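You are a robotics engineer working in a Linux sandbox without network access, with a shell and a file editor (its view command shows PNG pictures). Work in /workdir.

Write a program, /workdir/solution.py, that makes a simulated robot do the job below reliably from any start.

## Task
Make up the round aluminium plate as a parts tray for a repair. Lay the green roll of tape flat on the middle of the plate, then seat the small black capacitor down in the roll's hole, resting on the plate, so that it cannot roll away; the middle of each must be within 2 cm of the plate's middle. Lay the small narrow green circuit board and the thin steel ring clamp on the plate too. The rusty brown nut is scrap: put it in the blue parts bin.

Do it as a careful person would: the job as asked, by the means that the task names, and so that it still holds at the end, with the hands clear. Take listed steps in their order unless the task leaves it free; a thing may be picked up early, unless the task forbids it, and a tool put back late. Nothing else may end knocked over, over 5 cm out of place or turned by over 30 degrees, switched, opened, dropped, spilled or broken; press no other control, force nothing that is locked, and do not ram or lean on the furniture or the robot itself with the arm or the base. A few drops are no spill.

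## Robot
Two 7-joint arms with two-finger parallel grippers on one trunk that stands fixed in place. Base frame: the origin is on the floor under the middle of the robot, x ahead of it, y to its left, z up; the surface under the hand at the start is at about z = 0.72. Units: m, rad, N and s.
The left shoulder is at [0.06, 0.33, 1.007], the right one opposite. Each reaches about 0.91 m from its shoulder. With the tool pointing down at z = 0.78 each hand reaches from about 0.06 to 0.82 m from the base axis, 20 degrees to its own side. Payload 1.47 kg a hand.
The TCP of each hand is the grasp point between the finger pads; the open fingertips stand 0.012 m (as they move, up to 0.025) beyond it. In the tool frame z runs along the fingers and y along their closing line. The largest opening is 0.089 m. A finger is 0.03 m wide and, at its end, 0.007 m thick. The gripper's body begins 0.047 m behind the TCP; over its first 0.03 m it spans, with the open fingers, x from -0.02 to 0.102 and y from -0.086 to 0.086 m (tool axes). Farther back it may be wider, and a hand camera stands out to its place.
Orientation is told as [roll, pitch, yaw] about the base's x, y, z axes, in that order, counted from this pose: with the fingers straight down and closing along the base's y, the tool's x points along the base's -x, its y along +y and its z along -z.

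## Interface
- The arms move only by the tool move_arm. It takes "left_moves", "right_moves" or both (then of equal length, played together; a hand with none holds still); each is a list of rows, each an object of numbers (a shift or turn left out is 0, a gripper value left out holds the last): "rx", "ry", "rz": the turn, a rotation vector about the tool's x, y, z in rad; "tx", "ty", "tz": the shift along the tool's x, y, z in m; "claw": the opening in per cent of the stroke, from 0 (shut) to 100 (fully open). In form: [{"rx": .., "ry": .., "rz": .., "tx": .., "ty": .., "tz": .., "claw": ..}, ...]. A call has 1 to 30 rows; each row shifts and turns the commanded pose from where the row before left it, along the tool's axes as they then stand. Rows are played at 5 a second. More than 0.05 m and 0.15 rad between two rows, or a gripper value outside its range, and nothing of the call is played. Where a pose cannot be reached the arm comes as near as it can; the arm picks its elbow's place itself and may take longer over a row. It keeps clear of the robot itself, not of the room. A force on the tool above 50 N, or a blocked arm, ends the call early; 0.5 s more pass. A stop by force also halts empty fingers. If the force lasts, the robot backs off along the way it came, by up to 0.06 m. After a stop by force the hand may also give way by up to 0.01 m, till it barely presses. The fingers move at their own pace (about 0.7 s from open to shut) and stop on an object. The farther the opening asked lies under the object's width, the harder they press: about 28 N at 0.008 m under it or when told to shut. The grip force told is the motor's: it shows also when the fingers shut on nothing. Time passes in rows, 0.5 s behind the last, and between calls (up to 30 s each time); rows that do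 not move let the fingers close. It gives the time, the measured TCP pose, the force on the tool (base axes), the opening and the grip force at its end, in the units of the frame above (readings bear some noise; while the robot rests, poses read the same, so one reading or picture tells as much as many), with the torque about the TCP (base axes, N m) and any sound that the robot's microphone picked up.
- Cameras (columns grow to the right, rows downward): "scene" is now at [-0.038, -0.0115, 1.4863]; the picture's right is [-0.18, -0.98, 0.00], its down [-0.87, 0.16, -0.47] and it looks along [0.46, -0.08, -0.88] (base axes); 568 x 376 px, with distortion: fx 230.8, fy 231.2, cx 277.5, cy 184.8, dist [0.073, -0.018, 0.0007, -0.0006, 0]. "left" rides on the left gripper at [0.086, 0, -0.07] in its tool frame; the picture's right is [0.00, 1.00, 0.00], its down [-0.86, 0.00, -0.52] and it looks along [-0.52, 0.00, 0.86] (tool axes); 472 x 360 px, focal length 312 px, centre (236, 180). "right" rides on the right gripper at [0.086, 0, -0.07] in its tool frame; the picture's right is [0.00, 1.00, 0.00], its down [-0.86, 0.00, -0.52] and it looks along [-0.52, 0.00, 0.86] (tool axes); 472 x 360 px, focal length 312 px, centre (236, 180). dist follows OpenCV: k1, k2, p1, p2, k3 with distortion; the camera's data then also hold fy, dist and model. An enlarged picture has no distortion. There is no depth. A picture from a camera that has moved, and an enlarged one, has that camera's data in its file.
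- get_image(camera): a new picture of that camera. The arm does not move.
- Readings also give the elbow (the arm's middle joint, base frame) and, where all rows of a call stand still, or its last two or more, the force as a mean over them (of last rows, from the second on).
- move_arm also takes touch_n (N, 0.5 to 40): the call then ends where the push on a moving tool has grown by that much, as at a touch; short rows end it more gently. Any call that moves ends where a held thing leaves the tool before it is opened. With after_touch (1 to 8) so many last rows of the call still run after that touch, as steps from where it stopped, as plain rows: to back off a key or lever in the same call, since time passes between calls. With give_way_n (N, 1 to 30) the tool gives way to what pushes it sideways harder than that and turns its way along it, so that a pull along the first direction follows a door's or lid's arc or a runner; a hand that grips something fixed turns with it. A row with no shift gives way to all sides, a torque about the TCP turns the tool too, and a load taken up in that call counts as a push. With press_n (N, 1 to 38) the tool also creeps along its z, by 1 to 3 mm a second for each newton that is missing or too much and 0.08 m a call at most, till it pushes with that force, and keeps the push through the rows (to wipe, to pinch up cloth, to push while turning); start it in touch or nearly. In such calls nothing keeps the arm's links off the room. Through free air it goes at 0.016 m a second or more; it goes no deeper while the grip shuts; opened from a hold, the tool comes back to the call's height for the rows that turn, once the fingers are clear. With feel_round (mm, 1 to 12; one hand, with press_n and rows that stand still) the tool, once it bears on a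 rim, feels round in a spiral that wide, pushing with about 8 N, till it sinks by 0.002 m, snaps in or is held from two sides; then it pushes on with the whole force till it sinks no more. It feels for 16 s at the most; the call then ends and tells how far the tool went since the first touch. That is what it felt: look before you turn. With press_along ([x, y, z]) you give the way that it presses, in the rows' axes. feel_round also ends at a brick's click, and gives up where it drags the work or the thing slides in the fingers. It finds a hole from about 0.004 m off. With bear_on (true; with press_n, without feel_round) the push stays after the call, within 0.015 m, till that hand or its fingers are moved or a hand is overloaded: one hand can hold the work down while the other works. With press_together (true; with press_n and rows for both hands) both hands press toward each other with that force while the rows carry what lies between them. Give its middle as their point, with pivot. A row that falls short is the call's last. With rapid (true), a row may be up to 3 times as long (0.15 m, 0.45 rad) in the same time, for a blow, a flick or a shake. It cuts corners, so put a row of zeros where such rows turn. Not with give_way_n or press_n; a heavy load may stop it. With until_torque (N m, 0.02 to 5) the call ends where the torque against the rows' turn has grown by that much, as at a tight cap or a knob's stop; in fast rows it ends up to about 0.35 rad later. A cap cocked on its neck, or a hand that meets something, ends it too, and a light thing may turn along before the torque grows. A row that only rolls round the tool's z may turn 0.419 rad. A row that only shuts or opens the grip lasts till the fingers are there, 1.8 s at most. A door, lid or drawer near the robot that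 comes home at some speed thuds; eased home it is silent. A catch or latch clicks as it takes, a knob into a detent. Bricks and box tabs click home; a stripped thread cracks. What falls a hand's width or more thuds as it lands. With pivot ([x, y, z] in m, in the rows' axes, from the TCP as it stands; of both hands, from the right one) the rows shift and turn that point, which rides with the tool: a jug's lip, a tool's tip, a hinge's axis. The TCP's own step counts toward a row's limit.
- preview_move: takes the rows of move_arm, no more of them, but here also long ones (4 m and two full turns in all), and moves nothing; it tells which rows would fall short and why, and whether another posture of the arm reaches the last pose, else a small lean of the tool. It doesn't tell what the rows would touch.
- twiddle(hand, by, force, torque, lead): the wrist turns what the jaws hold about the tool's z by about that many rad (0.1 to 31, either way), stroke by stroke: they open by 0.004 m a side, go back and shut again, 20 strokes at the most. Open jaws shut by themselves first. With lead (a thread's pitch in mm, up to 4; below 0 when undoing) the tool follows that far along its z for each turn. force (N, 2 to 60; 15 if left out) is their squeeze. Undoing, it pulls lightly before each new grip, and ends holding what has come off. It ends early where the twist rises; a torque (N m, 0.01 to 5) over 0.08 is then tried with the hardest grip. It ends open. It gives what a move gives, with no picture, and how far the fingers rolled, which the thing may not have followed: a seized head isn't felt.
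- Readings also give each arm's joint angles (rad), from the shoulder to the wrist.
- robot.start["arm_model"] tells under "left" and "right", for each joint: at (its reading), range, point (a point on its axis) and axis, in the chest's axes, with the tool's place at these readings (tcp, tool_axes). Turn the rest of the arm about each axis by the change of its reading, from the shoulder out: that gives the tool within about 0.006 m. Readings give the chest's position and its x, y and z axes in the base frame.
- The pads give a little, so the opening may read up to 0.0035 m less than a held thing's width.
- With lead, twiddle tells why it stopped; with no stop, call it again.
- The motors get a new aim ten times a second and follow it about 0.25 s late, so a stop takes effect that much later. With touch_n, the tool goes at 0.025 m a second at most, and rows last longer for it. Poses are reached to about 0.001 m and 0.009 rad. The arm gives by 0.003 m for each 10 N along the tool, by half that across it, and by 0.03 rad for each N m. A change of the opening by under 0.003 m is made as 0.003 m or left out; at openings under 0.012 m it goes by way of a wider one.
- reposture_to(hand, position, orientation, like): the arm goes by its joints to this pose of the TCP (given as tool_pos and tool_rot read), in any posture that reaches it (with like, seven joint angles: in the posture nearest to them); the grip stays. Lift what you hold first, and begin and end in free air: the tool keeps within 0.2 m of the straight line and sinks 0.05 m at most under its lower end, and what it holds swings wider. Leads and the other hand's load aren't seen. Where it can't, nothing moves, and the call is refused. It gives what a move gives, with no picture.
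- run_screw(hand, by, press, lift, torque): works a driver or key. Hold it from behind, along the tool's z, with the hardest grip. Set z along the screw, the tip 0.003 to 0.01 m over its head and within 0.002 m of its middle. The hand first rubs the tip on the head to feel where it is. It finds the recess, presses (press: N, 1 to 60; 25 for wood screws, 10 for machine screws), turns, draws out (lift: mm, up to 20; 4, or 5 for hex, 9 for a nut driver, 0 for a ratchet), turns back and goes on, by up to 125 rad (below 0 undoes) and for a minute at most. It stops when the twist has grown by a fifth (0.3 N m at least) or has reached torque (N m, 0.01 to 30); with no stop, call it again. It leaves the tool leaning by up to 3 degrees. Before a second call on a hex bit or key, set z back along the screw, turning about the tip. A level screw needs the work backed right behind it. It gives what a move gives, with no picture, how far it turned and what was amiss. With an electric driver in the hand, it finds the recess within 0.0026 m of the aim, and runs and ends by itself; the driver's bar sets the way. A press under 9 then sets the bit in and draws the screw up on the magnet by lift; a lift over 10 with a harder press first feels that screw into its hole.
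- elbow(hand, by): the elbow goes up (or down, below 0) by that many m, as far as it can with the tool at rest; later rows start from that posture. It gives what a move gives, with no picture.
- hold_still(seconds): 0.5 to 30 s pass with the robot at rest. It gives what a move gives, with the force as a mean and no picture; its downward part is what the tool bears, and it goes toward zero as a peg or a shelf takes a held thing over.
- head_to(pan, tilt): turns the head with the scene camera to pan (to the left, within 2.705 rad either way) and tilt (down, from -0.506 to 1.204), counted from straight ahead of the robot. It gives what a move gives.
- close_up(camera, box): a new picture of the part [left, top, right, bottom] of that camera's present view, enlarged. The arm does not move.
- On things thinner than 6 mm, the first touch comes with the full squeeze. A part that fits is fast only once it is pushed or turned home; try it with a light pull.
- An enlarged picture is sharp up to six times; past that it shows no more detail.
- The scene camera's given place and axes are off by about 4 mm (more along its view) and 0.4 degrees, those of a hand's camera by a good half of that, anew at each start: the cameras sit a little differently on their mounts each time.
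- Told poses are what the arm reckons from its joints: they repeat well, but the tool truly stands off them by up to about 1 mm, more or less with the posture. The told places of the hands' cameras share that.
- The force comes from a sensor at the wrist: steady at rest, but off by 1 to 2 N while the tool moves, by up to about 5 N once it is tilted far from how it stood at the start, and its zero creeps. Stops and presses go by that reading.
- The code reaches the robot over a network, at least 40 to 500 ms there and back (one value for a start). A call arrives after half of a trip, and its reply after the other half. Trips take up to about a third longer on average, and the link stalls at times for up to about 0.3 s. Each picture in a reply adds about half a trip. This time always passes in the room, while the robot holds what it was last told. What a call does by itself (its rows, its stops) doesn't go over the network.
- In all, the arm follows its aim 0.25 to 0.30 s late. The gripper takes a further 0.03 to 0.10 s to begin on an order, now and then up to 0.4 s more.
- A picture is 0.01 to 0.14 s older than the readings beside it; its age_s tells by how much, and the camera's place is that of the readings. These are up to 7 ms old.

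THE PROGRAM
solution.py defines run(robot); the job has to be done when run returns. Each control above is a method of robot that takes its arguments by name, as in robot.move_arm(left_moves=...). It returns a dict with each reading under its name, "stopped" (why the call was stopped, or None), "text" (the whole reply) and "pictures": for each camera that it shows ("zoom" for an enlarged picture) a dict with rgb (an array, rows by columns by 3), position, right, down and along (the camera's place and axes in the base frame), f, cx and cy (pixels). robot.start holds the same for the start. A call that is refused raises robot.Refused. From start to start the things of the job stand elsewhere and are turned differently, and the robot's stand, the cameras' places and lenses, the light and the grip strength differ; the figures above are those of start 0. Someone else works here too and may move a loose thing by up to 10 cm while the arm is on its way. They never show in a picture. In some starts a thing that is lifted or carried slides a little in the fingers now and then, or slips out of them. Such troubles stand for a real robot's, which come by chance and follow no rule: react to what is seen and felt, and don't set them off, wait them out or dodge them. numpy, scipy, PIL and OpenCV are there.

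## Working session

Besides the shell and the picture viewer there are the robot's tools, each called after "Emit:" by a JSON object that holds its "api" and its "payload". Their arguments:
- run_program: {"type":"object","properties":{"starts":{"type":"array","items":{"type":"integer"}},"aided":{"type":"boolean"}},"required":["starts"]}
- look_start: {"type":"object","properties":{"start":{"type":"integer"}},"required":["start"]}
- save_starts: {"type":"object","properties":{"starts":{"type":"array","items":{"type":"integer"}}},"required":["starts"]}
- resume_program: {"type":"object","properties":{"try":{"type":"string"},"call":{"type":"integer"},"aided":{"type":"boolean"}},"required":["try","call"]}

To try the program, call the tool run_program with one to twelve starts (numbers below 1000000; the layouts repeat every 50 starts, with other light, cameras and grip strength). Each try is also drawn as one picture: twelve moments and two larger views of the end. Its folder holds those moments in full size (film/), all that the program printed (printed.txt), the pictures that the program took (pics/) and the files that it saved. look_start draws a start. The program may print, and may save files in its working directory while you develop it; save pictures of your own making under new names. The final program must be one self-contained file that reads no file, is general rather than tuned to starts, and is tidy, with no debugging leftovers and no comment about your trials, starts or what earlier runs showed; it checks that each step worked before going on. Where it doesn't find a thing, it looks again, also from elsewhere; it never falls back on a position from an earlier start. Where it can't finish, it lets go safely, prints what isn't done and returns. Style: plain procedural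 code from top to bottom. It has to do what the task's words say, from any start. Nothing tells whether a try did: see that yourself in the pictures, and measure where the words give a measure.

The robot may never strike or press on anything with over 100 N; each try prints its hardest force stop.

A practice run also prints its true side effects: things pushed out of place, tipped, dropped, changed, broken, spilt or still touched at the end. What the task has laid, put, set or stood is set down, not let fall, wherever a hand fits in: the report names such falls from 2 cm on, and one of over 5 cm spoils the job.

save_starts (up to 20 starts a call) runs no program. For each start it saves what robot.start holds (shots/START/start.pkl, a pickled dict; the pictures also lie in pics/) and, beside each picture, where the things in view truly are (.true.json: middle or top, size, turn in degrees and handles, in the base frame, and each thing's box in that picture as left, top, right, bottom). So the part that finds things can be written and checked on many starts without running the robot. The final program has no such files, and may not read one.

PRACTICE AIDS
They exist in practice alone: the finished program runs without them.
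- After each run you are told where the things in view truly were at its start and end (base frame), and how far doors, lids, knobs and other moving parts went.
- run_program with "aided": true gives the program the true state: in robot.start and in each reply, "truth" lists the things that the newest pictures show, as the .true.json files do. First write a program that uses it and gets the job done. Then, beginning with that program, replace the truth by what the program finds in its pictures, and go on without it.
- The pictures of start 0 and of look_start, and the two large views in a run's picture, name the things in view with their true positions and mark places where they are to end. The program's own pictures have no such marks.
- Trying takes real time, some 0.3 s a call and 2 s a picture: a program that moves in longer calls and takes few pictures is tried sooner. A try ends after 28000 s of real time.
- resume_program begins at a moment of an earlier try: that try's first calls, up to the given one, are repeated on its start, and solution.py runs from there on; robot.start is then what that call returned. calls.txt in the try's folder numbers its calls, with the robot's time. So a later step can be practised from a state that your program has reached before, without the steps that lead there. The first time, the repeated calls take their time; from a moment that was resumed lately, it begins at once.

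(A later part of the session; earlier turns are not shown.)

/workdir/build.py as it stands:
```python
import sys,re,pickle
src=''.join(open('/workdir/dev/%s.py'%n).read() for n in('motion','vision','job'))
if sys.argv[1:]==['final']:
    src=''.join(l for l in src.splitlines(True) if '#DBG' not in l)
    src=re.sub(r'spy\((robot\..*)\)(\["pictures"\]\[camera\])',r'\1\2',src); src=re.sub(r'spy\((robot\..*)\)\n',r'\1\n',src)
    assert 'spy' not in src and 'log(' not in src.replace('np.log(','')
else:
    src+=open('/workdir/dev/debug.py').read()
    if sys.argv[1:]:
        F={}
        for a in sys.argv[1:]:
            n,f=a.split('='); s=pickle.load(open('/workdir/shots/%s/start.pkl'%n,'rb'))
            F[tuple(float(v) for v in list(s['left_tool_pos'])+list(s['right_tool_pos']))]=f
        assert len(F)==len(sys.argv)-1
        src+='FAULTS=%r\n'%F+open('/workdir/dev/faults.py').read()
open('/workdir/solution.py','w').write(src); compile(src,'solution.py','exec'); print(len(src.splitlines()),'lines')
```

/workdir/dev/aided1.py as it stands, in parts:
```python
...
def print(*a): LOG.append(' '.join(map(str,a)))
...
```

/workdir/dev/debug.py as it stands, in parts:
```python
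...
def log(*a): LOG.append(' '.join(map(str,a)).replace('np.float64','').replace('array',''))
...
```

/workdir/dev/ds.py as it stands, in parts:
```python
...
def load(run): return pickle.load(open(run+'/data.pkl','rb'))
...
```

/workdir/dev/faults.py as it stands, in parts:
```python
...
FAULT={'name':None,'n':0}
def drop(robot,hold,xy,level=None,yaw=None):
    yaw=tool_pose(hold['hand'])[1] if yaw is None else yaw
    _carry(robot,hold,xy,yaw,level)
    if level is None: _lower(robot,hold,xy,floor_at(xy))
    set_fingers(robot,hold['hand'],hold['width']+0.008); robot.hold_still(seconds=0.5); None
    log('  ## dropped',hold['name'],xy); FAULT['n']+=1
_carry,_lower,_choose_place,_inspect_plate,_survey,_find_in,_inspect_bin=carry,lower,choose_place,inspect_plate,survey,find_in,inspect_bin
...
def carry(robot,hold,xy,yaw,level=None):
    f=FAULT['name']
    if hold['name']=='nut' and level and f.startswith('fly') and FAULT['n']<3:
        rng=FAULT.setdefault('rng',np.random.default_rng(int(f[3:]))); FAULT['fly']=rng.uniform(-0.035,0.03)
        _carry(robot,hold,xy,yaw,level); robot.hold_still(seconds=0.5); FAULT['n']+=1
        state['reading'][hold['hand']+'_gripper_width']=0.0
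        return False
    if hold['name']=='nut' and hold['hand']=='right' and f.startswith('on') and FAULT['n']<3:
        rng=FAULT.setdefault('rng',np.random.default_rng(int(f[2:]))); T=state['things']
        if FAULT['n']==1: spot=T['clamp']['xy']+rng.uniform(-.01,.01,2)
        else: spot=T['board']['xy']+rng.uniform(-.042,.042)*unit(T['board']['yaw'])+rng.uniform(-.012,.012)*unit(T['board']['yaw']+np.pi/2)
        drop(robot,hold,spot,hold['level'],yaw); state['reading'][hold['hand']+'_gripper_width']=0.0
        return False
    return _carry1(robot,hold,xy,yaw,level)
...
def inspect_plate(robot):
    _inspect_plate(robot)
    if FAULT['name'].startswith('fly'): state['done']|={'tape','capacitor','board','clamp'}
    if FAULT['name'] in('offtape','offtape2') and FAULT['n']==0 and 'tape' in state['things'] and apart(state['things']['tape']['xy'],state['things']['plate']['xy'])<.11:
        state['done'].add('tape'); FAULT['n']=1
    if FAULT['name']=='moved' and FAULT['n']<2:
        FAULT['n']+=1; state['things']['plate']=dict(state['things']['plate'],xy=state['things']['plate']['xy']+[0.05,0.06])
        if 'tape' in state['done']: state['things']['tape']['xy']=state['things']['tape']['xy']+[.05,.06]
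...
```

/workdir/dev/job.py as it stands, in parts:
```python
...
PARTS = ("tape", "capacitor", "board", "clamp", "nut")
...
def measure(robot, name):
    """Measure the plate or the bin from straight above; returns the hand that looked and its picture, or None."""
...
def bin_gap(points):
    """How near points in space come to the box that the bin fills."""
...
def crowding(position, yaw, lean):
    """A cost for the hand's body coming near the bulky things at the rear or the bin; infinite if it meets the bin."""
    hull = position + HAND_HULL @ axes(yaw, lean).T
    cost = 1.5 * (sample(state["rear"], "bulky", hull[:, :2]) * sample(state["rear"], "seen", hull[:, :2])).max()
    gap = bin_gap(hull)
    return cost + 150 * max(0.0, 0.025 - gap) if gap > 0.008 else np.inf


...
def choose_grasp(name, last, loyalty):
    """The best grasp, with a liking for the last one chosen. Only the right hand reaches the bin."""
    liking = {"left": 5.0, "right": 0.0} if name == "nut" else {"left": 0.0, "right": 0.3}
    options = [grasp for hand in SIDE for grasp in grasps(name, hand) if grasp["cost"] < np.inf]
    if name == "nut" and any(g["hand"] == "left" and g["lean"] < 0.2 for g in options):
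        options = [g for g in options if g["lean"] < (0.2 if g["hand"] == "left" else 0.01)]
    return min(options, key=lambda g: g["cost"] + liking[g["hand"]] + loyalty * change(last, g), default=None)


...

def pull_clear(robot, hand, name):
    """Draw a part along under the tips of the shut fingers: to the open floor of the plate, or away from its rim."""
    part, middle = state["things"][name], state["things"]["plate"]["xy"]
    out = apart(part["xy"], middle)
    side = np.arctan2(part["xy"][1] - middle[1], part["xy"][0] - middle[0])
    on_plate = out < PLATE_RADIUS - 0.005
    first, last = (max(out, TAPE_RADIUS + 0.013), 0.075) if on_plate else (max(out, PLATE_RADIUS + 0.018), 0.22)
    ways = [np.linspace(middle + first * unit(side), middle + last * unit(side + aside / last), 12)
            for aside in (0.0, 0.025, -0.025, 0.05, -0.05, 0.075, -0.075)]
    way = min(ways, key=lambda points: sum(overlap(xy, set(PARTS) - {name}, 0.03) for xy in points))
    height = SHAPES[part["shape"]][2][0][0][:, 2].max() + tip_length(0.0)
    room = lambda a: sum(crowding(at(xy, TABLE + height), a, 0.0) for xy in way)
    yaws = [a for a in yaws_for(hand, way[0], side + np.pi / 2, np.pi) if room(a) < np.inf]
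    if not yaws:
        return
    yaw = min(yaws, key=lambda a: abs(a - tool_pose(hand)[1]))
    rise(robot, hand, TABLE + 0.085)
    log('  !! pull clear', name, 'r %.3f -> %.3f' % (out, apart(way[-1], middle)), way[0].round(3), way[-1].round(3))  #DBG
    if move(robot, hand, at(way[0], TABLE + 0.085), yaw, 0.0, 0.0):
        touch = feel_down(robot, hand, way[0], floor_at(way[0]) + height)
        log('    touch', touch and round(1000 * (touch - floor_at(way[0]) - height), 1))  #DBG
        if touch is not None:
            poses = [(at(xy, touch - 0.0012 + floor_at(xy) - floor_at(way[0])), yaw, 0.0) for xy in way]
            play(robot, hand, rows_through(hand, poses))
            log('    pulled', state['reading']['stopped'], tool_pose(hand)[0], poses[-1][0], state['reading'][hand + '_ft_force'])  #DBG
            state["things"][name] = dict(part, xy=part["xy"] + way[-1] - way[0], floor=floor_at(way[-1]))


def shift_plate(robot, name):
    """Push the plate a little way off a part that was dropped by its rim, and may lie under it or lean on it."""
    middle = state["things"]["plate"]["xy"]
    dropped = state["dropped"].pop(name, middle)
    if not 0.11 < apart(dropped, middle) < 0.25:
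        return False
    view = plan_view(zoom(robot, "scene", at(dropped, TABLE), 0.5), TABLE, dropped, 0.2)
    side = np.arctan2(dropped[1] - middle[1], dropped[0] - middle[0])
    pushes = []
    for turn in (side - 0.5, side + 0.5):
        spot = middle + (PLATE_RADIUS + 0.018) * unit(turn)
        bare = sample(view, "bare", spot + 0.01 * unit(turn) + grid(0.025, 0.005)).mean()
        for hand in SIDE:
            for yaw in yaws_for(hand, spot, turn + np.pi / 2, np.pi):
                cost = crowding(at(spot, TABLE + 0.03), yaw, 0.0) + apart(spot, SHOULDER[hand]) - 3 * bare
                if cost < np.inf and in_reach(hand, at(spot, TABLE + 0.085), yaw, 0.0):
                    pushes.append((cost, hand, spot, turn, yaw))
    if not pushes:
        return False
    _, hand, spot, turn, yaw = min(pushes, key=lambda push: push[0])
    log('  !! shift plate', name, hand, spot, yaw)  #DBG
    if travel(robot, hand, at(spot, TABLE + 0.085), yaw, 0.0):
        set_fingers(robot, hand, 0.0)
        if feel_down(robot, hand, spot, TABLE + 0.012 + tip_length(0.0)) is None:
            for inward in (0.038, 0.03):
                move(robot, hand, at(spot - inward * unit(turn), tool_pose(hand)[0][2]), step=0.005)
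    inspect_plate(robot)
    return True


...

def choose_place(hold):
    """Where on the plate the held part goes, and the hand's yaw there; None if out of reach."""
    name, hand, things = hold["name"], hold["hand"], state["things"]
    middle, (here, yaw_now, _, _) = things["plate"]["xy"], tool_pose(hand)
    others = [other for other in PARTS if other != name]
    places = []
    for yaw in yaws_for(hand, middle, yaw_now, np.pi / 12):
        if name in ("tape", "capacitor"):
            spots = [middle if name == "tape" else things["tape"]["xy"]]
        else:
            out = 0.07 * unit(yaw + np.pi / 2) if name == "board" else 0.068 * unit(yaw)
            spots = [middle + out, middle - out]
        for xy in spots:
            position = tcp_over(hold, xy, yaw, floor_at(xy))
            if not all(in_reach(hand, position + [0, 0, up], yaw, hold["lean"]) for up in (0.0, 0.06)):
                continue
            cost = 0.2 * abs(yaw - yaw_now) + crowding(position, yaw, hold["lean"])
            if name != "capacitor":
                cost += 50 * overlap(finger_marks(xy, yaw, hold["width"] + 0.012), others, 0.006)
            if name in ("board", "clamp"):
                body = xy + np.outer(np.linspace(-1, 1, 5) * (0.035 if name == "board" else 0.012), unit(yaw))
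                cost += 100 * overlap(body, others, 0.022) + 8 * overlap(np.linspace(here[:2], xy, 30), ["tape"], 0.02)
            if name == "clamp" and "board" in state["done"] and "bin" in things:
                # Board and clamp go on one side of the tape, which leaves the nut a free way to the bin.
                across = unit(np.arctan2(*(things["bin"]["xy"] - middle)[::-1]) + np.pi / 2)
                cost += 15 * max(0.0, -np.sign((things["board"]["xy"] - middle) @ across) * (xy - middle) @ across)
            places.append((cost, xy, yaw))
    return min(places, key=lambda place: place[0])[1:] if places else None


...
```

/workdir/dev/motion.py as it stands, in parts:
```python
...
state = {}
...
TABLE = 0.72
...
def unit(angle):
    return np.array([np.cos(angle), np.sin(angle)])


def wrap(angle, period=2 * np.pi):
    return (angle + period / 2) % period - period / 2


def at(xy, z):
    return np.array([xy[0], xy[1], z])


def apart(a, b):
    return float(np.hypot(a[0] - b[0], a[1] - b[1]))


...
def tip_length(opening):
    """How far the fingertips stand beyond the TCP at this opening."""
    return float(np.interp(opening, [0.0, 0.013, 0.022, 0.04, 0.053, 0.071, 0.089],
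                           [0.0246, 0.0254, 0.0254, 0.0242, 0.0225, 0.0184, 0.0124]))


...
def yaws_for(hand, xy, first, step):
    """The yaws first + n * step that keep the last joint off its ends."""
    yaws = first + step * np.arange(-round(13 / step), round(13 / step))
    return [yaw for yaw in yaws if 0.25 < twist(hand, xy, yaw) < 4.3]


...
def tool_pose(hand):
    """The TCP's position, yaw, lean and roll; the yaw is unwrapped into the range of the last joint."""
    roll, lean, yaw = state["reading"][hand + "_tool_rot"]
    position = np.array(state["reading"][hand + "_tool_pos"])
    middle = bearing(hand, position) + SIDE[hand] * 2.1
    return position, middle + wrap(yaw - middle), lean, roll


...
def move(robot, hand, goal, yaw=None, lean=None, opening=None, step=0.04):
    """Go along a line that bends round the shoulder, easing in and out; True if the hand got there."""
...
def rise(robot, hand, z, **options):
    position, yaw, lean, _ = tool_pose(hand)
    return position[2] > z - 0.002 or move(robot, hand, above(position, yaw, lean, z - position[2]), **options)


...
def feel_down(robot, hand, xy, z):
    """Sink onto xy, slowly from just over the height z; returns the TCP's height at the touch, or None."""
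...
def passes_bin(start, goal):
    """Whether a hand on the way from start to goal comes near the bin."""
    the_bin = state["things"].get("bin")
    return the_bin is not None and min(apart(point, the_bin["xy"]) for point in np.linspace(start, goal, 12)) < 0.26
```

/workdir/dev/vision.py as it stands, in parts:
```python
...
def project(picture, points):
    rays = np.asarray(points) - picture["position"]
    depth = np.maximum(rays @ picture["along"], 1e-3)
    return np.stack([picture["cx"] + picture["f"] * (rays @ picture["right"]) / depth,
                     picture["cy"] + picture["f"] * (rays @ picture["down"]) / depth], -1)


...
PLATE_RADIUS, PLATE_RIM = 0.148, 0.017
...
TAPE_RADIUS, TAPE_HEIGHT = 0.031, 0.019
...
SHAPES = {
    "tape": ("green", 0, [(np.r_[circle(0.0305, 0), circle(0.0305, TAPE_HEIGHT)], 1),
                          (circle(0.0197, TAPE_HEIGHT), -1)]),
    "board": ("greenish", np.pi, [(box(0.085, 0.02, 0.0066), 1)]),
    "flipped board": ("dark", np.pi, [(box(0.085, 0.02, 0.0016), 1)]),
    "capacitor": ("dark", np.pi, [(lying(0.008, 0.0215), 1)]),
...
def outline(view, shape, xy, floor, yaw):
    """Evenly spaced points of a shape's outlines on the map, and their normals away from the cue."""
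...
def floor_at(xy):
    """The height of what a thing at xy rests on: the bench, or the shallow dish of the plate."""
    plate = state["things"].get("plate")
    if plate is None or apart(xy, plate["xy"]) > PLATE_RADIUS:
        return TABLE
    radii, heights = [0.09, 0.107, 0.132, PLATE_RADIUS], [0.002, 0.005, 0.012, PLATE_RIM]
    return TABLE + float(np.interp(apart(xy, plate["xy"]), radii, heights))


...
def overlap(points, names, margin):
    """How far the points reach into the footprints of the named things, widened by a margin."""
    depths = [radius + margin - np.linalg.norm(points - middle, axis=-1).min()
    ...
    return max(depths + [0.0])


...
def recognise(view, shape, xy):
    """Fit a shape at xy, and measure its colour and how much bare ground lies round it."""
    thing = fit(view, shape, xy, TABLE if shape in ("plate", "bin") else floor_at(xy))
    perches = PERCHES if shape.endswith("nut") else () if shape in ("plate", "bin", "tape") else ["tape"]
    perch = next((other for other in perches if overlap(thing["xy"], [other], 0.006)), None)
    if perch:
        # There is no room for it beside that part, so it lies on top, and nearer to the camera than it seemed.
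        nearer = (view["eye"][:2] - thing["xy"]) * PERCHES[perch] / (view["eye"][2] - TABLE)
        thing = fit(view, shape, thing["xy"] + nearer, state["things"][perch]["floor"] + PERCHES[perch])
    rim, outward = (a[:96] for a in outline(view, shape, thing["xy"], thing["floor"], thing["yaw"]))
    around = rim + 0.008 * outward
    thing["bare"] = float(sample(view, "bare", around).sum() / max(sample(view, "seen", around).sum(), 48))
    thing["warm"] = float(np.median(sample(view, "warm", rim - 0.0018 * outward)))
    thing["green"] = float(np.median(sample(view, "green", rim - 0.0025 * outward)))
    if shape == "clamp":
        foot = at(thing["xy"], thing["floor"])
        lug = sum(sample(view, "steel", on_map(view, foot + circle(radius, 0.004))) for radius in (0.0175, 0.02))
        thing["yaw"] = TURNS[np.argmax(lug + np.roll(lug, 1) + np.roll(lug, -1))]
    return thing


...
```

```bash
cd /workdir && for s in 8; do echo == $s; cut -c1-170 runs/036_start$s/log.txt | head -40; done; for s in 0 1 7 11; do echo == $s; grep -vE "measure|plate e|again|width|floor 0|bin held|survey" runs/036_start$s/log.txt | cut -c1-150 | uniq | head -32; done
```

```text
== 8
FAULT fly6
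   reposture left [0.831, -0.522, -0.874, 1.803, -0.393, 1.681, -2.159]
     -> [-0.367, -0.265, -0.024, 1.819, -0.005, 1.593, -2.538] None
survey {'bin': (([ 0.338, -0.324]), 0.63, 'e11.4'), 'plate': (([ 0.416, -0.064]), 0.94, 'e8.5'), 'tape': (([0.358, 0.24 ]), 0.93, 'e11.4'), 'capacitor': (([0.496, 0.284])
  measure bin e1.0
  measure plate e0.6
  plate e0.6 {} []
nut try 1 t=33
    hover nut nut gap 0.548 z 0.7200 bare 1.00 0.92 e1.0 ('right', 'yaw -0.06 lean 0.00 cost 0.13 open 0.035 w 0.021')
    (truth: nut moved [0.311, 0.312, 0.726] -> [0.366, 0.305, 0.726] tilt 0)
    again nut 0.00 moved 17.3 mm 0.48
    (truth: nut moved [0.366, 0.305, 0.726] -> [0.381, 0.303, 0.726] tilt 0)
    hover nut nut gap 0.555 z 0.7200 bare 1.00 0.90 e1.1 ('left', 'yaw 1.06 lean 0.00 cost 0.11 open 0.035 w 0.021')
   reposture right [0.909, -0.539, -0.911, 1.78, -0.426, 1.703, -2.14]
     -> [-0.363, -0.269, -0.024, 1.822, -0.005, 1.588, -2.531] None
    hover nut nut gap 0.554 z 0.7200 bare 1.00 0.94 e0.6 ('right', 'yaw -2.13 lean 0.00 cost 0.74 open 0.035 w 0.021')
    hover nut nut gap 0.555 z 0.7200 bare 1.00 0.90 e1.5 ('left', 'yaw 1.14 lean 0.00 cost 0.12 open 0.035 w 0.021')
    hover nut nut gap 0.554 z 0.7200 bare 1.00 0.94 e0.6 ('right', 'yaw -2.13 lean 0.00 cost 0.74 open 0.035 w 0.021')
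    hover nut nut gap 0.555 z 0.7200 bare 1.00 0.89 e1.6 ('left', 'yaw 1.02 lean 0.00 cost 0.11 open 0.035 w 0.021')
    hover nut nut gap 0.554 z 0.7200 bare 1.00 0.93 e0.6 ('right', 'yaw -2.13 lean 0.00 cost 0.74 open 0.035 w 0.021')
    hover nut nut gap 0.555 z 0.7200 bare 1.00 0.89 e1.3 ('left', 'yaw 1.02 lean 0.00 cost 0.11 open 0.035 w 0.021')
nut try 2 t=108
    hover nut nut gap 0.554 z 0.7200 bare 1.00 0.93 e0.6 ('right', 'yaw -2.14 lean 0.00 cost 0.74 open 0.035 w 0.021')
    hover nut nut gap 0.556 z 0.7200 bare 1.00 0.89 e1.7 ('left', 'yaw 1.02 lean 0.00 cost 0.11 open 0.035 w 0.021')
    hover nut nut gap 0.553 z 0.7200 bare 1.00 0.94 e0.7 ('right', 'yaw -2.12 lean 0.00 cost 0.74 open 0.035 w 0.021')
    hover nut nut gap 0.556 z 0.7200 bare 1.00 0.89 e1.7 ('left', 'yaw 1.02 lean 0.00 cost 0.11 open 0.035 w 0.021')
    hover nut nut gap 0.554 z 0.7200 bare 1.00 0.94 e0.6 ('right', 'yaw -2.13 lean 0.00 cost 0.74 open 0.035 w 0.021')
    hover nut nut gap 0.555 z 0.7200 bare 1.00 0.89 e1.5 ('left', 'yaw 1.14 lean 0.00 cost 0.12 open 0.035 w 0.021')
    hover nut nut gap 0.554 z 0.7200 bare 1.00 0.93 e0.5 ('right', 'yaw -2.13 lean 0.00 cost 0.74 open 0.035 w 0.021')
    hover nut nut gap 0.555 z 0.7200 bare 1.00 0.90 e1.5 ('left', 'yaw 1.02 lean 0.00 cost 0.11 open 0.035 w 0.021')
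nut try 3 t=195
   MOVE right [ 0.42 -0.48  1.14] -0.99 0.0 got [ 0.4248 -0.4802  1.138 ] -0.99 0.002 None [-0.527, -0.255, 0.113, 1.813, 0.03, 1.585, -2.569]
   reposture right [-0.527, -0.255, 0.113, 1.813, 0.03, 1.585, -2.569]
     -> [-0.368, -0.265, -0.023, 1.819, -0.005, 1.59, -2.541] None
    hover nut nut gap 0.553 z 0.7200 bare 1.00 0.94 e1.0 ('right', 'yaw -2.11 lean 0.00 cost 0.74 open 0.035 w 0.021')
   MOVE right [0.376 0.297 0.92 ] -2.11 0.0 got [0.3813 0.2959 0.9175] -2.12 -0.004 None [0.962, 1.154, 0.614, 0.454, -0.56, 1.611, 0.197]
    hover nut nut gap 0.555 z 0.7200 bare 1.00 0.88 e1.5 ('left', 'yaw 1.02 lean 0.00 cost 0.11 open 0.035 w 0.021')
    hover nut nut gap 0.554 z 0.7200 bare 1.00 0.94 e0.8 ('right', 'yaw -2.12 lean 0.00 cost 0.74 open 0.035 w 0.021')
    hover nut nut gap 0.556 z 0.7200 bare 1.00 0.90 e1.7 ('left', 'yaw 1.02 lean 0.00 cost 0.11 open 0.035 w 0.021')
    hover nut nut gap 0.554 z 0.7200 bare 1.00 0.93 e0.8 ('right', 'yaw -2.11 lean 0.00 cost 0.74 open 0.035 w 0.021')
== 0
FAULT fly1
   reposture left [0.906, -0.557, -0.908, 1.792, -0.431, 1.705, -2.129]
     -> [-0.361, -0.271, -0.026, 1.824, -0.007, 1.587, -2.538] None
nut try 1 t=42
    hover nut nut gap 0.570 z 0.7200 bare 1.00 0.96 e0.8 ('left', 'yaw 0.74 lean 0.00 cost 0.06 open 0.035 w 0.021')
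    (truth: nut moved [0.476, 0.372, 0.726] -> [0.466, 0.29, 0.726] tilt 0)
    hover nut nut gap 0.486 z 0.7200 bare 1.00 0.90 e1.7 ('left', 'yaw 0.82 lean 0.00 cost 0.09 open 0.035 w 0.021')
    hover nut nut gap 0.487 z 0.7200 bare 1.00 0.97 e1.4 ('left', 'yaw 0.80 lean 0.00 cost 0.09 open 0.035 w 0.021')
  relay [0.41057623 0.17500165] 1.0
  lower nut touch 0.5 mm 0.0208
nut try 2 t=84
    hover nut nut gap 0.370 z 0.7200 bare 1.00 0.94 e0.4 ('right', 'yaw -0.23 lean 0.00 cost 0.12 open 0.035 w 0.021')
  ## fly row 6 gap -0.002
   MOVE right [ 0.486 -0.354  0.896] -1.65 0.0 got [ 0.4402 -0.2702  0.8959] -1.65 0.0 None [0.567, -0.201, -0.403, 2.456, -0.101, 0.876, -1.257]
  !! LOST nut [ 0.4402 -0.2702  0.8959] None
    (truth: nut moved [0.412, 0.176, 0.726] -> [0.393, -0.344, 0.726] tilt 0)
  bin e1.2 area mm2 0
  search nut
nut try 3 t=130
    hover nut nut gap 0.021 z 0.7200 bare 0.60 0.89 e1.5 ('left', 'yaw -0.25 lean -0.30 cost 4.04 open 0.044 w 0.021')
    (truth: nut moved [0.393, -0.344, 0.726] -> [0.384, -0.341, 0.759] tilt 3)
  relay [0.41057623 0.17500165] 1.0
  lower nut touch -0.2 mm 0.0208
nut try 4 t=169
    hover nut nut gap 0.371 z 0.7200 bare 1.00 0.93 e0.4 ('right', 'yaw -0.06 lean 0.00 cost 0.10 open 0.035 w 0.021')
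  ## fly row 4 gap 0.027
   MOVE right [ 0.487 -0.355  0.897] -1.64 0.0 got [ 0.4145 -0.2229  0.8964] -1.64 0.0 None [0.941, -0.295, -0.632, 2.503, -0.223, 0.892, -1.033]
  !! LOST nut [ 0.4145 -0.2229  0.8964] None
    (truth: nut moved [0.413, 0.175, 0.726] -> [0.385, -0.185, 0.726] tilt 0)
  bin e1.5 area mm2 0
  search nut
nut try 5 t=218
== 1
FAULT fly2
   reposture left [0.986, -0.611, -0.932, 1.785, -0.483, 1.735, -2.079]
     -> [-0.311, -0.271, -0.068, 1.824, -0.019, 1.587, -2.525] None
nut try 1 t=32
    hover nut nut gap 0.620 z 0.7200 bare 1.00 0.90 e1.1 ('left', 'yaw 0.48 lean 0.00 cost 0.03 open 0.035 w 0.021')
  relay [0.41000464 0.17370879] 1.0
  lower nut touch -0.6 mm 0.0206
nut try 2 t=56
    hover nut nut gap 0.418 z 0.7200 bare 1.00 0.88 e1.0 ('right', 'yaw 0.50 lean 0.00 cost 0.05 open 0.035 w 0.021')
  ## fly row 8 gap -0.018
   MOVE right [ 0.421 -0.341  0.897] -0.27 0.0 got [ 0.407  -0.3035  0.8967] -0.28 -0.004 None [0.766, -0.407, -0.674, 2.573, -0.314, 0.913, -2.539]
  !! LOST nut [ 0.407  -0.3035  0.8967] None
    (truth: nut moved [0.412, 0.174, 0.726] -> [0.438, -0.196, 0.73] tilt 90)
  bin e1.6 area mm2 0
  search nut
nut try 3 t=92
    hover nut upr gap 0.072 z 0.7200 bare 0.82 0.85 e1.9 ('right', 'yaw -2.30 lean -0.30 cost 1.47 open 0.026 w 0.012')
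    hover nut upr gap 0.072 z 0.7200 bare 0.73 0.86 e2.3 ('right', 'yaw -2.28 lean -0.30 cost 1.61 open 0.026 w 0.012')
  ## fly row 7 gap -0.016
   MOVE right [ 0.361 -0.325  0.901] -3.42 0.0 got [ 0.3779 -0.2995  0.9002] -3.24 -0.046 None [0.421, -0.417, -0.325, 2.621, -0.14, 0.965, 0.309]
  !! LOST nut [ 0.3779 -0.2995  0.9002] None
    (truth: nut moved [0.438, -0.196, 0.73] -> [0.454, -0.293, 0.73] tilt 180)
  bin e1.7 area mm2 168
   reposture right [1.061, -0.688, -0.942, 1.789, -0.545, 1.768, -2.016]
     -> [-0.37, -0.269, -0.017, 1.82, -0.009, 1.59, -2.538] None
END ['board', 'capacitor', 'clamp', 'nut', 'tape'] t=135 {'left': (0.52, ([-1.2, -0.6,  3.8])), 'right': (0.63, ([-1.2,  1.4,  0.8]))}
== 7
FAULT fly5
   reposture left [-2.07, -0.876, 0.935, 1.759, 0.716, 1.908, 3.06]
     -> [-0.421, -0.271, 0.021, 1.826, 0.005, 1.585, -2.548] None
nut try 1 t=40
    hover nut nut gap 0.666 z 0.7200 bare 1.00 0.98 e0.3 ('left', 'yaw 1.00 lean 0.00 cost 0.07 open 0.035 w 0.021')
  relay [0.41435688 0.22616678] 1.0
  lower nut touch 0.1 mm 0.0208
nut try 2 t=67
    hover nut nut gap 0.437 z 0.7200 bare 1.00 0.90 e1.2 ('right', 'yaw -0.03 lean 0.00 cost 0.10 open 0.035 w 0.021')
    (truth: nut moved [0.414, 0.226, 0.726] -> [0.485, 0.225, 0.726] tilt 0)
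    hover nut nut gap 0.433 z 0.7200 bare 1.00 0.92 e1.4 ('right', 'yaw -0.03 lean 0.00 cost 0.09 open 0.035 w 0.021')
    hover nut nut gap 0.433 z 0.7200 bare 1.00 0.89 e1.2 ('right', 'yaw -0.03 lean 0.00 cost 0.10 open 0.035 w 0.021')
  ## fly row 7 gap 0.017
   MOVE right [ 0.524 -0.281  0.897] -3.1 0.0 got [ 0.5269 -0.2397  0.8962] -3.1 -0.004 None [0.574, 0.113, -0.393, 2.129, 0.058, 0.911, 0.108]
  !! LOST nut [ 0.5269 -0.2397  0.8962] None
    (truth: nut moved [0.485, 0.225, 0.726] -> [0.506, -0.117, 0.726] tilt 0)
  bin e0.7 area mm2 0
  search nut
nut try 3 t=116
  search nut
nut try 4 t=277
  search nut
nut try 5 t=456
  search nut
    hover nut nut gap 0.091 z 0.7200 bare 0.90 0.65 e0.2 ('right', 'yaw -1.70 lean 0.00 cost 4.15 open 0.035 w 0.021')
  search nut
nut try 6 t=576
  search nut
nut try 7 t=776
  search nut
nut try 8 t=973
  search nut
== 11
FAULT fly7
   reposture left [-2.066, -0.881, 0.93, 1.761, 0.716, 1.904, 3.06]
     -> [-0.384, -0.269, -0.01, 1.822, -0.002, 1.588, -2.539] None
nut try 1 t=40
    hover nut nut gap 0.479 z 0.7200 bare 1.00 0.92 e0.7 ('left', 'yaw 0.68 lean 0.00 cost 0.07 open 0.035 w 0.021')
  relay [0.41611619 0.22386474] 1.0
  lower nut touch 0.1 mm 0.0208
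nut try 2 t=68
    hover nut nut gap 0.382 z 0.7200 bare 1.00 0.92 e0.7 ('right', 'yaw 0.68 lean 0.00 cost 0.03 open 0.035 w 0.021')
  bin e0.8 area mm2 0
  search nut
nut try 3 t=104
    hover nut nut gap 0.363 z 0.7200 bare 1.00 0.97 e33.9 ('right', 'yaw -1.31 lean 0.00 cost 0.23 open 0.035 w 0.021')
  ## fly row 6 gap 0.006
   MOVE right [ 0.432 -0.235  0.896] -3.09 0.0 got [ 0.4152 -0.1952  0.8961] -3.09 0.0 None [1.574, -0.517, -1.152, 2.447, -0.562, 0.998, 0.752]
  !! LOST nut [ 0.4152 -0.1952  0.8961] None
    (truth: plate moved [0.432, 0.03, 0.729] -> [0.38, 0.018, 0.729] tilt 0)
    (truth: nut moved [0.416, 0.223, 0.726] -> [0.511, -0.187, 0.014] tilt 90)
  bin e1.9 area mm2 0
  search nut
   reposture right [1.543, -1.141, -0.829, 1.719, -0.932, 2.149, -1.663]
     -> [-0.36, -0.265, -0.028, 1.819, -0.01, 1.59, -2.536] None
nut try 4 t=145
  search nut
nut try 5 t=230
  search nut
nut try 6 t=344
  search nut
   reposture left [-2.18, 0.616, 2.224, 1.808, -0.476, 1.717, -2.082]
     -> [-0.375, -0.269, -0.014, 1.822, -0.007, 1.588, -2.534] None
  search nut
nut try 7 t=486
```

```bash
cd /workdir
grep -vE "measure|plate e|again|width|floor 0|bin held|survey|MOVE|repost|->  *\[-0" runs/036_start0/log.txt | cut -c1-150 | tail -n +20 | head -12
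python3 - <<'E'
import pickle,numpy as np,cv2
exec(open('/workdir/dev/motion.py').read())
D=pickle.load(open('/workdir/runs/036_start7/data.pkl','rb')); c=np.array([0.506,-0.117,0.726]); tiles=[]; seen=set()
for i,d in enumerate(D):
    if 'nut' not in d['truth'] or apart(d['truth']['nut']['centre'],c)>.002: continue
    F=[f for n,fs in d['found'] if n=='nut' for f in fs]
    if not any(n=='nut' for n,_ in d['found']): continue
    p=d['pic']; uv=project(p,c); h,w=p['rgb'].shape[:2]
    if not(10<uv[0]<w-10 and 10<uv[1]<h-10): continue
    key=tuple(np.round(p['position'],2))+(round(p['f']/50),)+tuple(np.round(uv/40))
    if key in seen: continue
    seen.add(key)
    near=[f for f in F if apart(f['xy'],c)<.015]
    print(len(tiles),d['camera'],p['position'].round(2),[(f['shape'][:3],round(f['score'],2),round(f['bare'],2),round(f['warm'],2)) for f in near])
    s=int(0.045*p['f']/np.linalg.norm(c-p['position']))
    tiles.append(cv2.resize(cv2.getRectSubPix(p['rgb'],(2*s,2*s),tuple(map(float,uv))),(220,220),interpolation=cv2.INTER_CUBIC))
cv2.imwrite('/tmp/m.png',np.hstack(tiles[:8])[...,::-1])
E
```

```text
  lower nut touch -0.2 mm 0.0208
nut try 4 t=169
    hover nut nut gap 0.371 z 0.7200 bare 1.00 0.93 e0.4 ('right', 'yaw -0.06 lean 0.00 cost 0.10 open 0.035 w 0.021')
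  ## fly row 4 gap 0.027
  !! LOST nut [ 0.4145 -0.2229  0.8964] None
    (truth: nut moved [0.413, 0.175, 0.726] -> [0.385, -0.185, 0.726] tilt 0)
  bin e1.5 area mm2 0
  search nut
nut try 5 t=218
    hover nut nut gap 0.039 z 0.7200 bare 1.00 0.89 e0.6 ('right', 'yaw -0.63 lean -0.30 cost 3.48 open 0.035 w 0.021')
  ## fly row 6 gap -0.026
  !! LOST nut [ 0.4635 -0.3136  0.8999] NoneTraceback (most recent call last):
  File "<stdin>", line 8, in <module>
NameError: name 'project' is not defined. Did you mean: 'property'?
```

View /tmp/m.png

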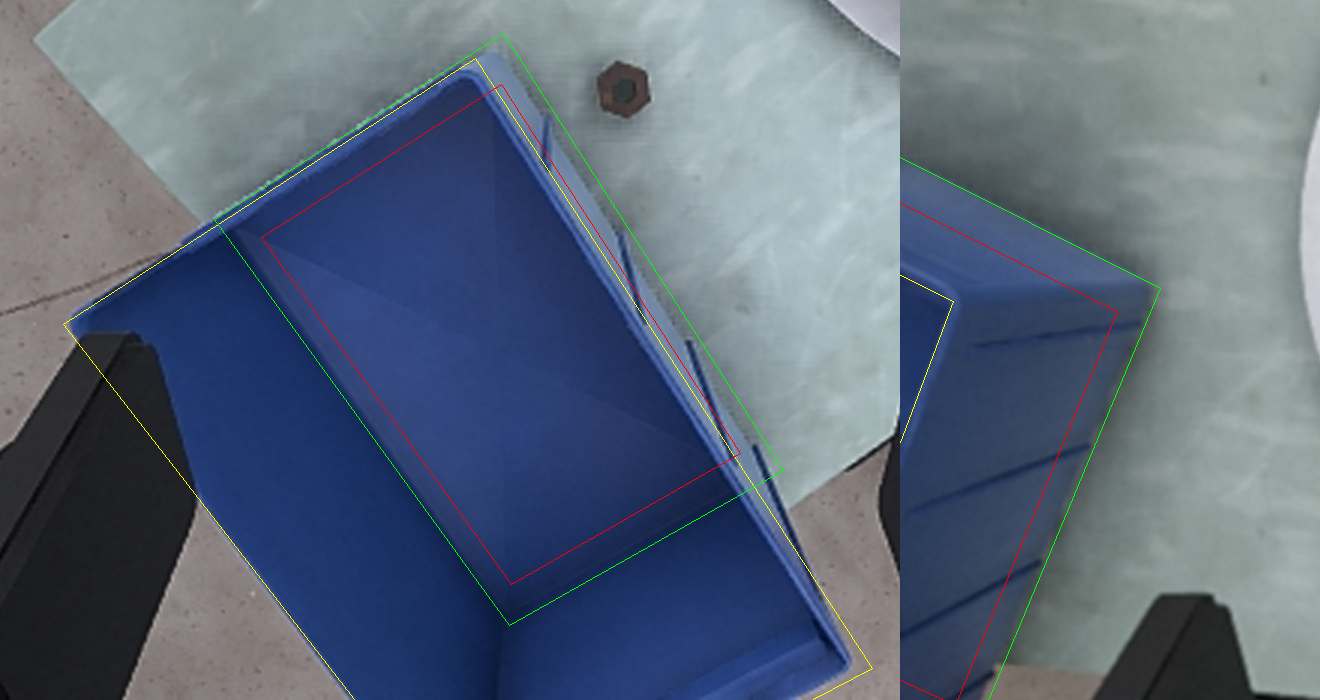

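```bash
cd /workdir && cat > dev/where.py <<'E'
import pickle,sys,numpy as np,cv2
exec(open('/workdir/dev/motion.py').read()); exec(open('/workdir/dev/vision.py').read())
D=pickle.load(open('/workdir/runs/%s/data.pkl'%sys.argv[1],'rb')); c=np.array([float(v) for v in sys.argv[2:5]]); tiles=[]; seen=set()
for i,d in enumerate(D):
    if 'nut' not in d['truth'] or apart(d['truth']['nut']['centre'],c)>.002: continue
    F=[f for n,fs in d['found'] if n=='nut' for f in fs]
    if not any(n=='nut' for n,_ in d['found']): continue
    p=d['pic']; uv=project(p,c); h,w=p['rgb'].shape[:2]
    if not(10<uv[0]<w-10 and 10<uv[1]<h-10): continue
    key=tuple(np.round(p['position']/.03))+tuple(np.round(uv/60))
    if key in seen or len(tiles)>7: continue
    seen.add(key)
    near=[f for f in F if apart(f['xy'],c)<.015]
    print(len(tiles),d['camera'],p['position'].round(2),[(f['shape'][:3],round(float(f['score']),2),round(f['bare'],2),round(f['warm'],2)) for f in near])
    s=int(0.045*p['f']/np.linalg.norm(c-p['position']))
    tiles.append(cv2.resize(cv2.getRectSubPix(p['rgb'],(2*s,2*s),tuple(map(float,uv))),(180,180),interpolation=cv2.INTER_CUBIC))
cv2.imwrite('/tmp/m.png',np.hstack(tiles)[...,::-1])
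E
python3 dev/where.py 036_start7 0.506 -0.117 0.726
```

```text
0 right [ 0.46 -0.21  1.11] [('nut', 0.59, 0.97, 0.13), ('upr', 0.67, 1.0, 0.13)]
1 right [ 0.49 -0.05  0.91] [('nut', 0.52, 0.96, 0.24), ('upr', 0.54, 0.97, 0.18)]
2 right [ 0.43 -0.11  1.11] [('nut', 0.55, 0.97, 0.14), ('upr', 0.64, 0.99, 0.11)]
3 scene [-0.03  0.01  1.49] [('nut', 0.34, 1.0, 0.01), ('upr', 0.42, 1.0, 0.05)]
4 scene [-0.03  0.01  1.49] [('nut', 0.46, 1.0, 0.03), ('upr', 0.51, 1.0, 0.06)]
5 scene [-0.03  0.01  1.49] [('nut', 0.49, 1.0, 0.06), ('upr', 0.53, 1.0, 0.08)]
6 right [ 0.5  -0.04  0.91] [('nut', 0.51, 0.91, 0.25), ('upr', 0.52, 0.94, 0.18)]
7 right [ 0.59 -0.09  0.9 ] [('nut', 0.65, 0.9, 0.14), ('upr', 0.61, 0.94, 0.16)]
```

View /tmp/m.png

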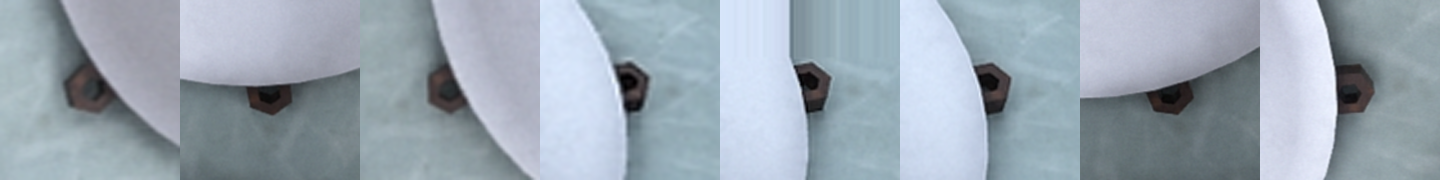

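```bash
cd /workdir && python3 - <<'E'
def sub(path,old,new):
    s=open(path).read(); assert s.count(old)==1,(path,old,s.count(old)); open(path,'w').write(s.replace(old,new))
M,V,J='dev/motion.py','dev/vision.py','dev/job.py'
sub(J,'''    liking = {"left": 5.0, "right": 0.0} if name == "nut" else {"left": 0.0, "right": 0.3}
''','''    # Once the left hand has come for the nut it keeps the task, or the hands might take turns at the edge of reach.
    to_bin = name == "nut" and (last is None or last["hand"] == "right")
    liking = {"left": 5.0, "right": 0.0} if to_bin else {"left": 0.0, "right": 0.3}
''')
sub(V,'''    if shape == "clamp":
        foot''','''    plate = state["things"].get("plate")
    if shape.endswith("nut") and plate and -0.005 < apart(thing["xy"], plate["xy"]) - PLATE_RADIUS < 0.025:
        # The plate's rim may hide some of its outline.
        thing["score"] += 0.15
    if shape == "clamp":
        foot''')
s=open(J).read(); a=s.index('    first, last = (max(out, TAPE_RADIUS'); b=s.index('    rise(robot, hand, TABLE + 0.085)\n    log(\'  !! pull clear')
s=s[:a]+'''    first = middle + max(out, TAPE_RADIUS + 0.013 if on_plate else PLATE_RADIUS + 0.019) * unit(side)
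    height = SHAPES[part["shape"]][2][0][0][:, 2].max() + tip_length(0.0)
    pulls = []
    for last, short in [(0.075, 0.0)] if on_plate else [(0.22, 0.0), (0.195, 0.5)]:
        for aside in (0.0, 0.025, -0.025, 0.05, -0.05, 0.075, -0.075):
            way = np.linspace(first, middle + last * unit(side + aside / last), 12)
            cost = short + abs(aside) + 30 * sum(overlap(xy, set(PARTS) - {name}, 0.03) for xy in way)
            for yaw in yaws_for(hand, first, side, np.pi / 2):
                room = max(crowding(at(xy, TABLE + height), yaw, 0.0) for xy in way)
                awkward = abs(np.cos(yaw - side)) * (5.0 if on_plate else 1.0) + 0.1 * abs(yaw - tool_pose(hand)[1])
                pulls.append((cost + room + awkward, way, yaw))
    cost, way, yaw = min(pulls, key=lambda pull: pull[0])
    if cost == np.inf:
        return
'''+s[b:]
s=s.replace('''    rise(robot, hand, TABLE + 0.085)
    log('  !! pull clear', name,''','''    clear = TABLE + (0.2 if passes_bin(first, first) else 0.085)
    rise(robot, hand, clear)
    log('  !! pull clear', name, 'cost %.2f yaw-side %.2f' % (cost, wrap(yaw - side)),''')
old='''    if move(robot, hand, at(way[0], TABLE + 0.085), yaw, 0.0, 0.0):
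'''
assert old in s
s=s.replace(old,'''    if move(robot, hand, at(first, clear), yaw, 0.0, 0.0) and move(robot, hand, at(first, TABLE + 0.085)):
''')
a=s.index('def pull_clear'); b=s.index('def shift_plate'); s=s[:a]+s[a:b].replace('way[0]','first')+s[b:]
open(J,'w').write(s)
F='dev/faults.py'
sub(F,'''    if hold['name']=='nut' and hold['hand']=='right' and f.startswith('on') and''','''    if hold['name']=='nut' and hold['hand']=='right' and f.startswith('rim') and FAULT['n']<1:
        T=state['things']; mid=T['plate']['xy']; side=np.arctan2(*(T['bin']['xy']-mid)[::-1])+float(f[3:])/10; spot=mid+0.169*unit(side)
        a=min(yaws_for('right',spot,side,2*np.pi)+yaws_for('right',spot,side+np.pi/2,np.pi),key=lambda a:crowding(at(spot,TABLE+.03),a,0.0)+abs(np.sin(a-side)))
        log('  ## rim gap',bin_gap(at(spot,TABLE)[None]),crowding(at(spot,TABLE+.03),a,0.0)); _carry(robot,hold,mid+0.05*unit(side),a); drop(robot,hold,spot,None,a); rise(robot,'right',TABLE+.2)
        p=mid-0.17*unit(side); b=min(yaws_for('right',p,side+np.pi/2,np.pi),key=lambda a:abs(a-tool_pose('right')[1]))
        move(robot,'right',at(p,TABLE+.2),b,0.0,0.0); move(robot,'right',at(p,TABLE+.06))
        if feel_down(robot,'right',p,TABLE+.012+tip_length(0.0)) is None:
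            for u in(0.033,0.02): move(robot,'right',at(p+u*unit(side),tool_pose('right')[0][2]),step=0.005)
        rise(robot,'right',TABLE+.2); measure(robot,'plate'); state['reading']['right_gripper_width']=0.0; hold['hand']='right'
        log('  ## nut r',apart(TRUE['nut']['centre'],TRUE['plate']['centre'])); state['hold']=None; state['things']['nut']['xy']=spot
        return False
    if hold['name']=='nut' and hold['hand']=='right' and f.startswith('on') and''')
sub(F,"startswith('fly'): state['done']","startswith(('fly','rim')): state['done']")
sub(F,'''def choose_place(hold):''','''_put_in_bin=put_in_bin
def choose_place(hold):''')
sub(F,"rng.uniform(-0.035,0.03)","rng.uniform(-0.012,0.04)")
E
sed -n '/^def pull_clear/,/^def shift_plate/p' dev/job.py | grep -v DBG; python3 build.py 1=fly11 3=fly12 5=fly13 8=fly6 15=fly15 7=rim-2 9=rim3 12=rim0 2=on1 4=on2 6=on3 10=on4
```

```text
def pull_clear(robot, hand, name):
    """Draw a part along under the tips of the shut fingers: to the open floor of the plate, or away from its rim."""
    part, middle = state["things"][name], state["things"]["plate"]["xy"]
    out = apart(part["xy"], middle)
    side = np.arctan2(part["xy"][1] - middle[1], part["xy"][0] - middle[0])
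    on_plate = out < PLATE_RADIUS - 0.005
    first = middle + max(out, TAPE_RADIUS + 0.013 if on_plate else PLATE_RADIUS + 0.019) * unit(side)
    height = SHAPES[part["shape"]][2][0][0][:, 2].max() + tip_length(0.0)
    pulls = []
    for last, short in [(0.075, 0.0)] if on_plate else [(0.22, 0.0), (0.195, 0.5)]:
        for aside in (0.0, 0.025, -0.025, 0.05, -0.05, 0.075, -0.075):
            way = np.linspace(first, middle + last * unit(side + aside / last), 12)
            cost = short + abs(aside) + 30 * sum(overlap(xy, set(PARTS) - {name}, 0.03) for xy in way)
            for yaw in yaws_for(hand, first, side, np.pi / 2):
                room = max(crowding(at(xy, TABLE + height), yaw, 0.0) for xy in way)
                awkward = abs(np.cos(yaw - side)) * (5.0 if on_plate else 1.0) + 0.1 * abs(yaw - tool_pose(hand)[1])
                pulls.append((cost + room + awkward, way, yaw))
    cost, way, yaw = min(pulls, key=lambda pull: pull[0])
    if cost == np.inf:
        return
    clear = TABLE + (0.2 if passes_bin(first, first) else 0.085)
    rise(robot, hand, clear)
    if move(robot, hand, at(first, clear), yaw, 0.0, 0.0) and move(robot, hand, at(first, TABLE + 0.085)):
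        touch = feel_down(robot, hand, first, floor_at(first) + height)
        if touch is not None:
            poses = [(at(xy, touch - 0.0012 + floor_at(xy) - floor_at(first)), yaw, 0.0) for xy in way]
            play(robot, hand, rows_through(hand, poses))
            state["things"][name] = dict(part, xy=part["xy"] + way[-1] - first, floor=floor_at(way[-1]))


def shift_plate(robot, name):
1356 lines
```

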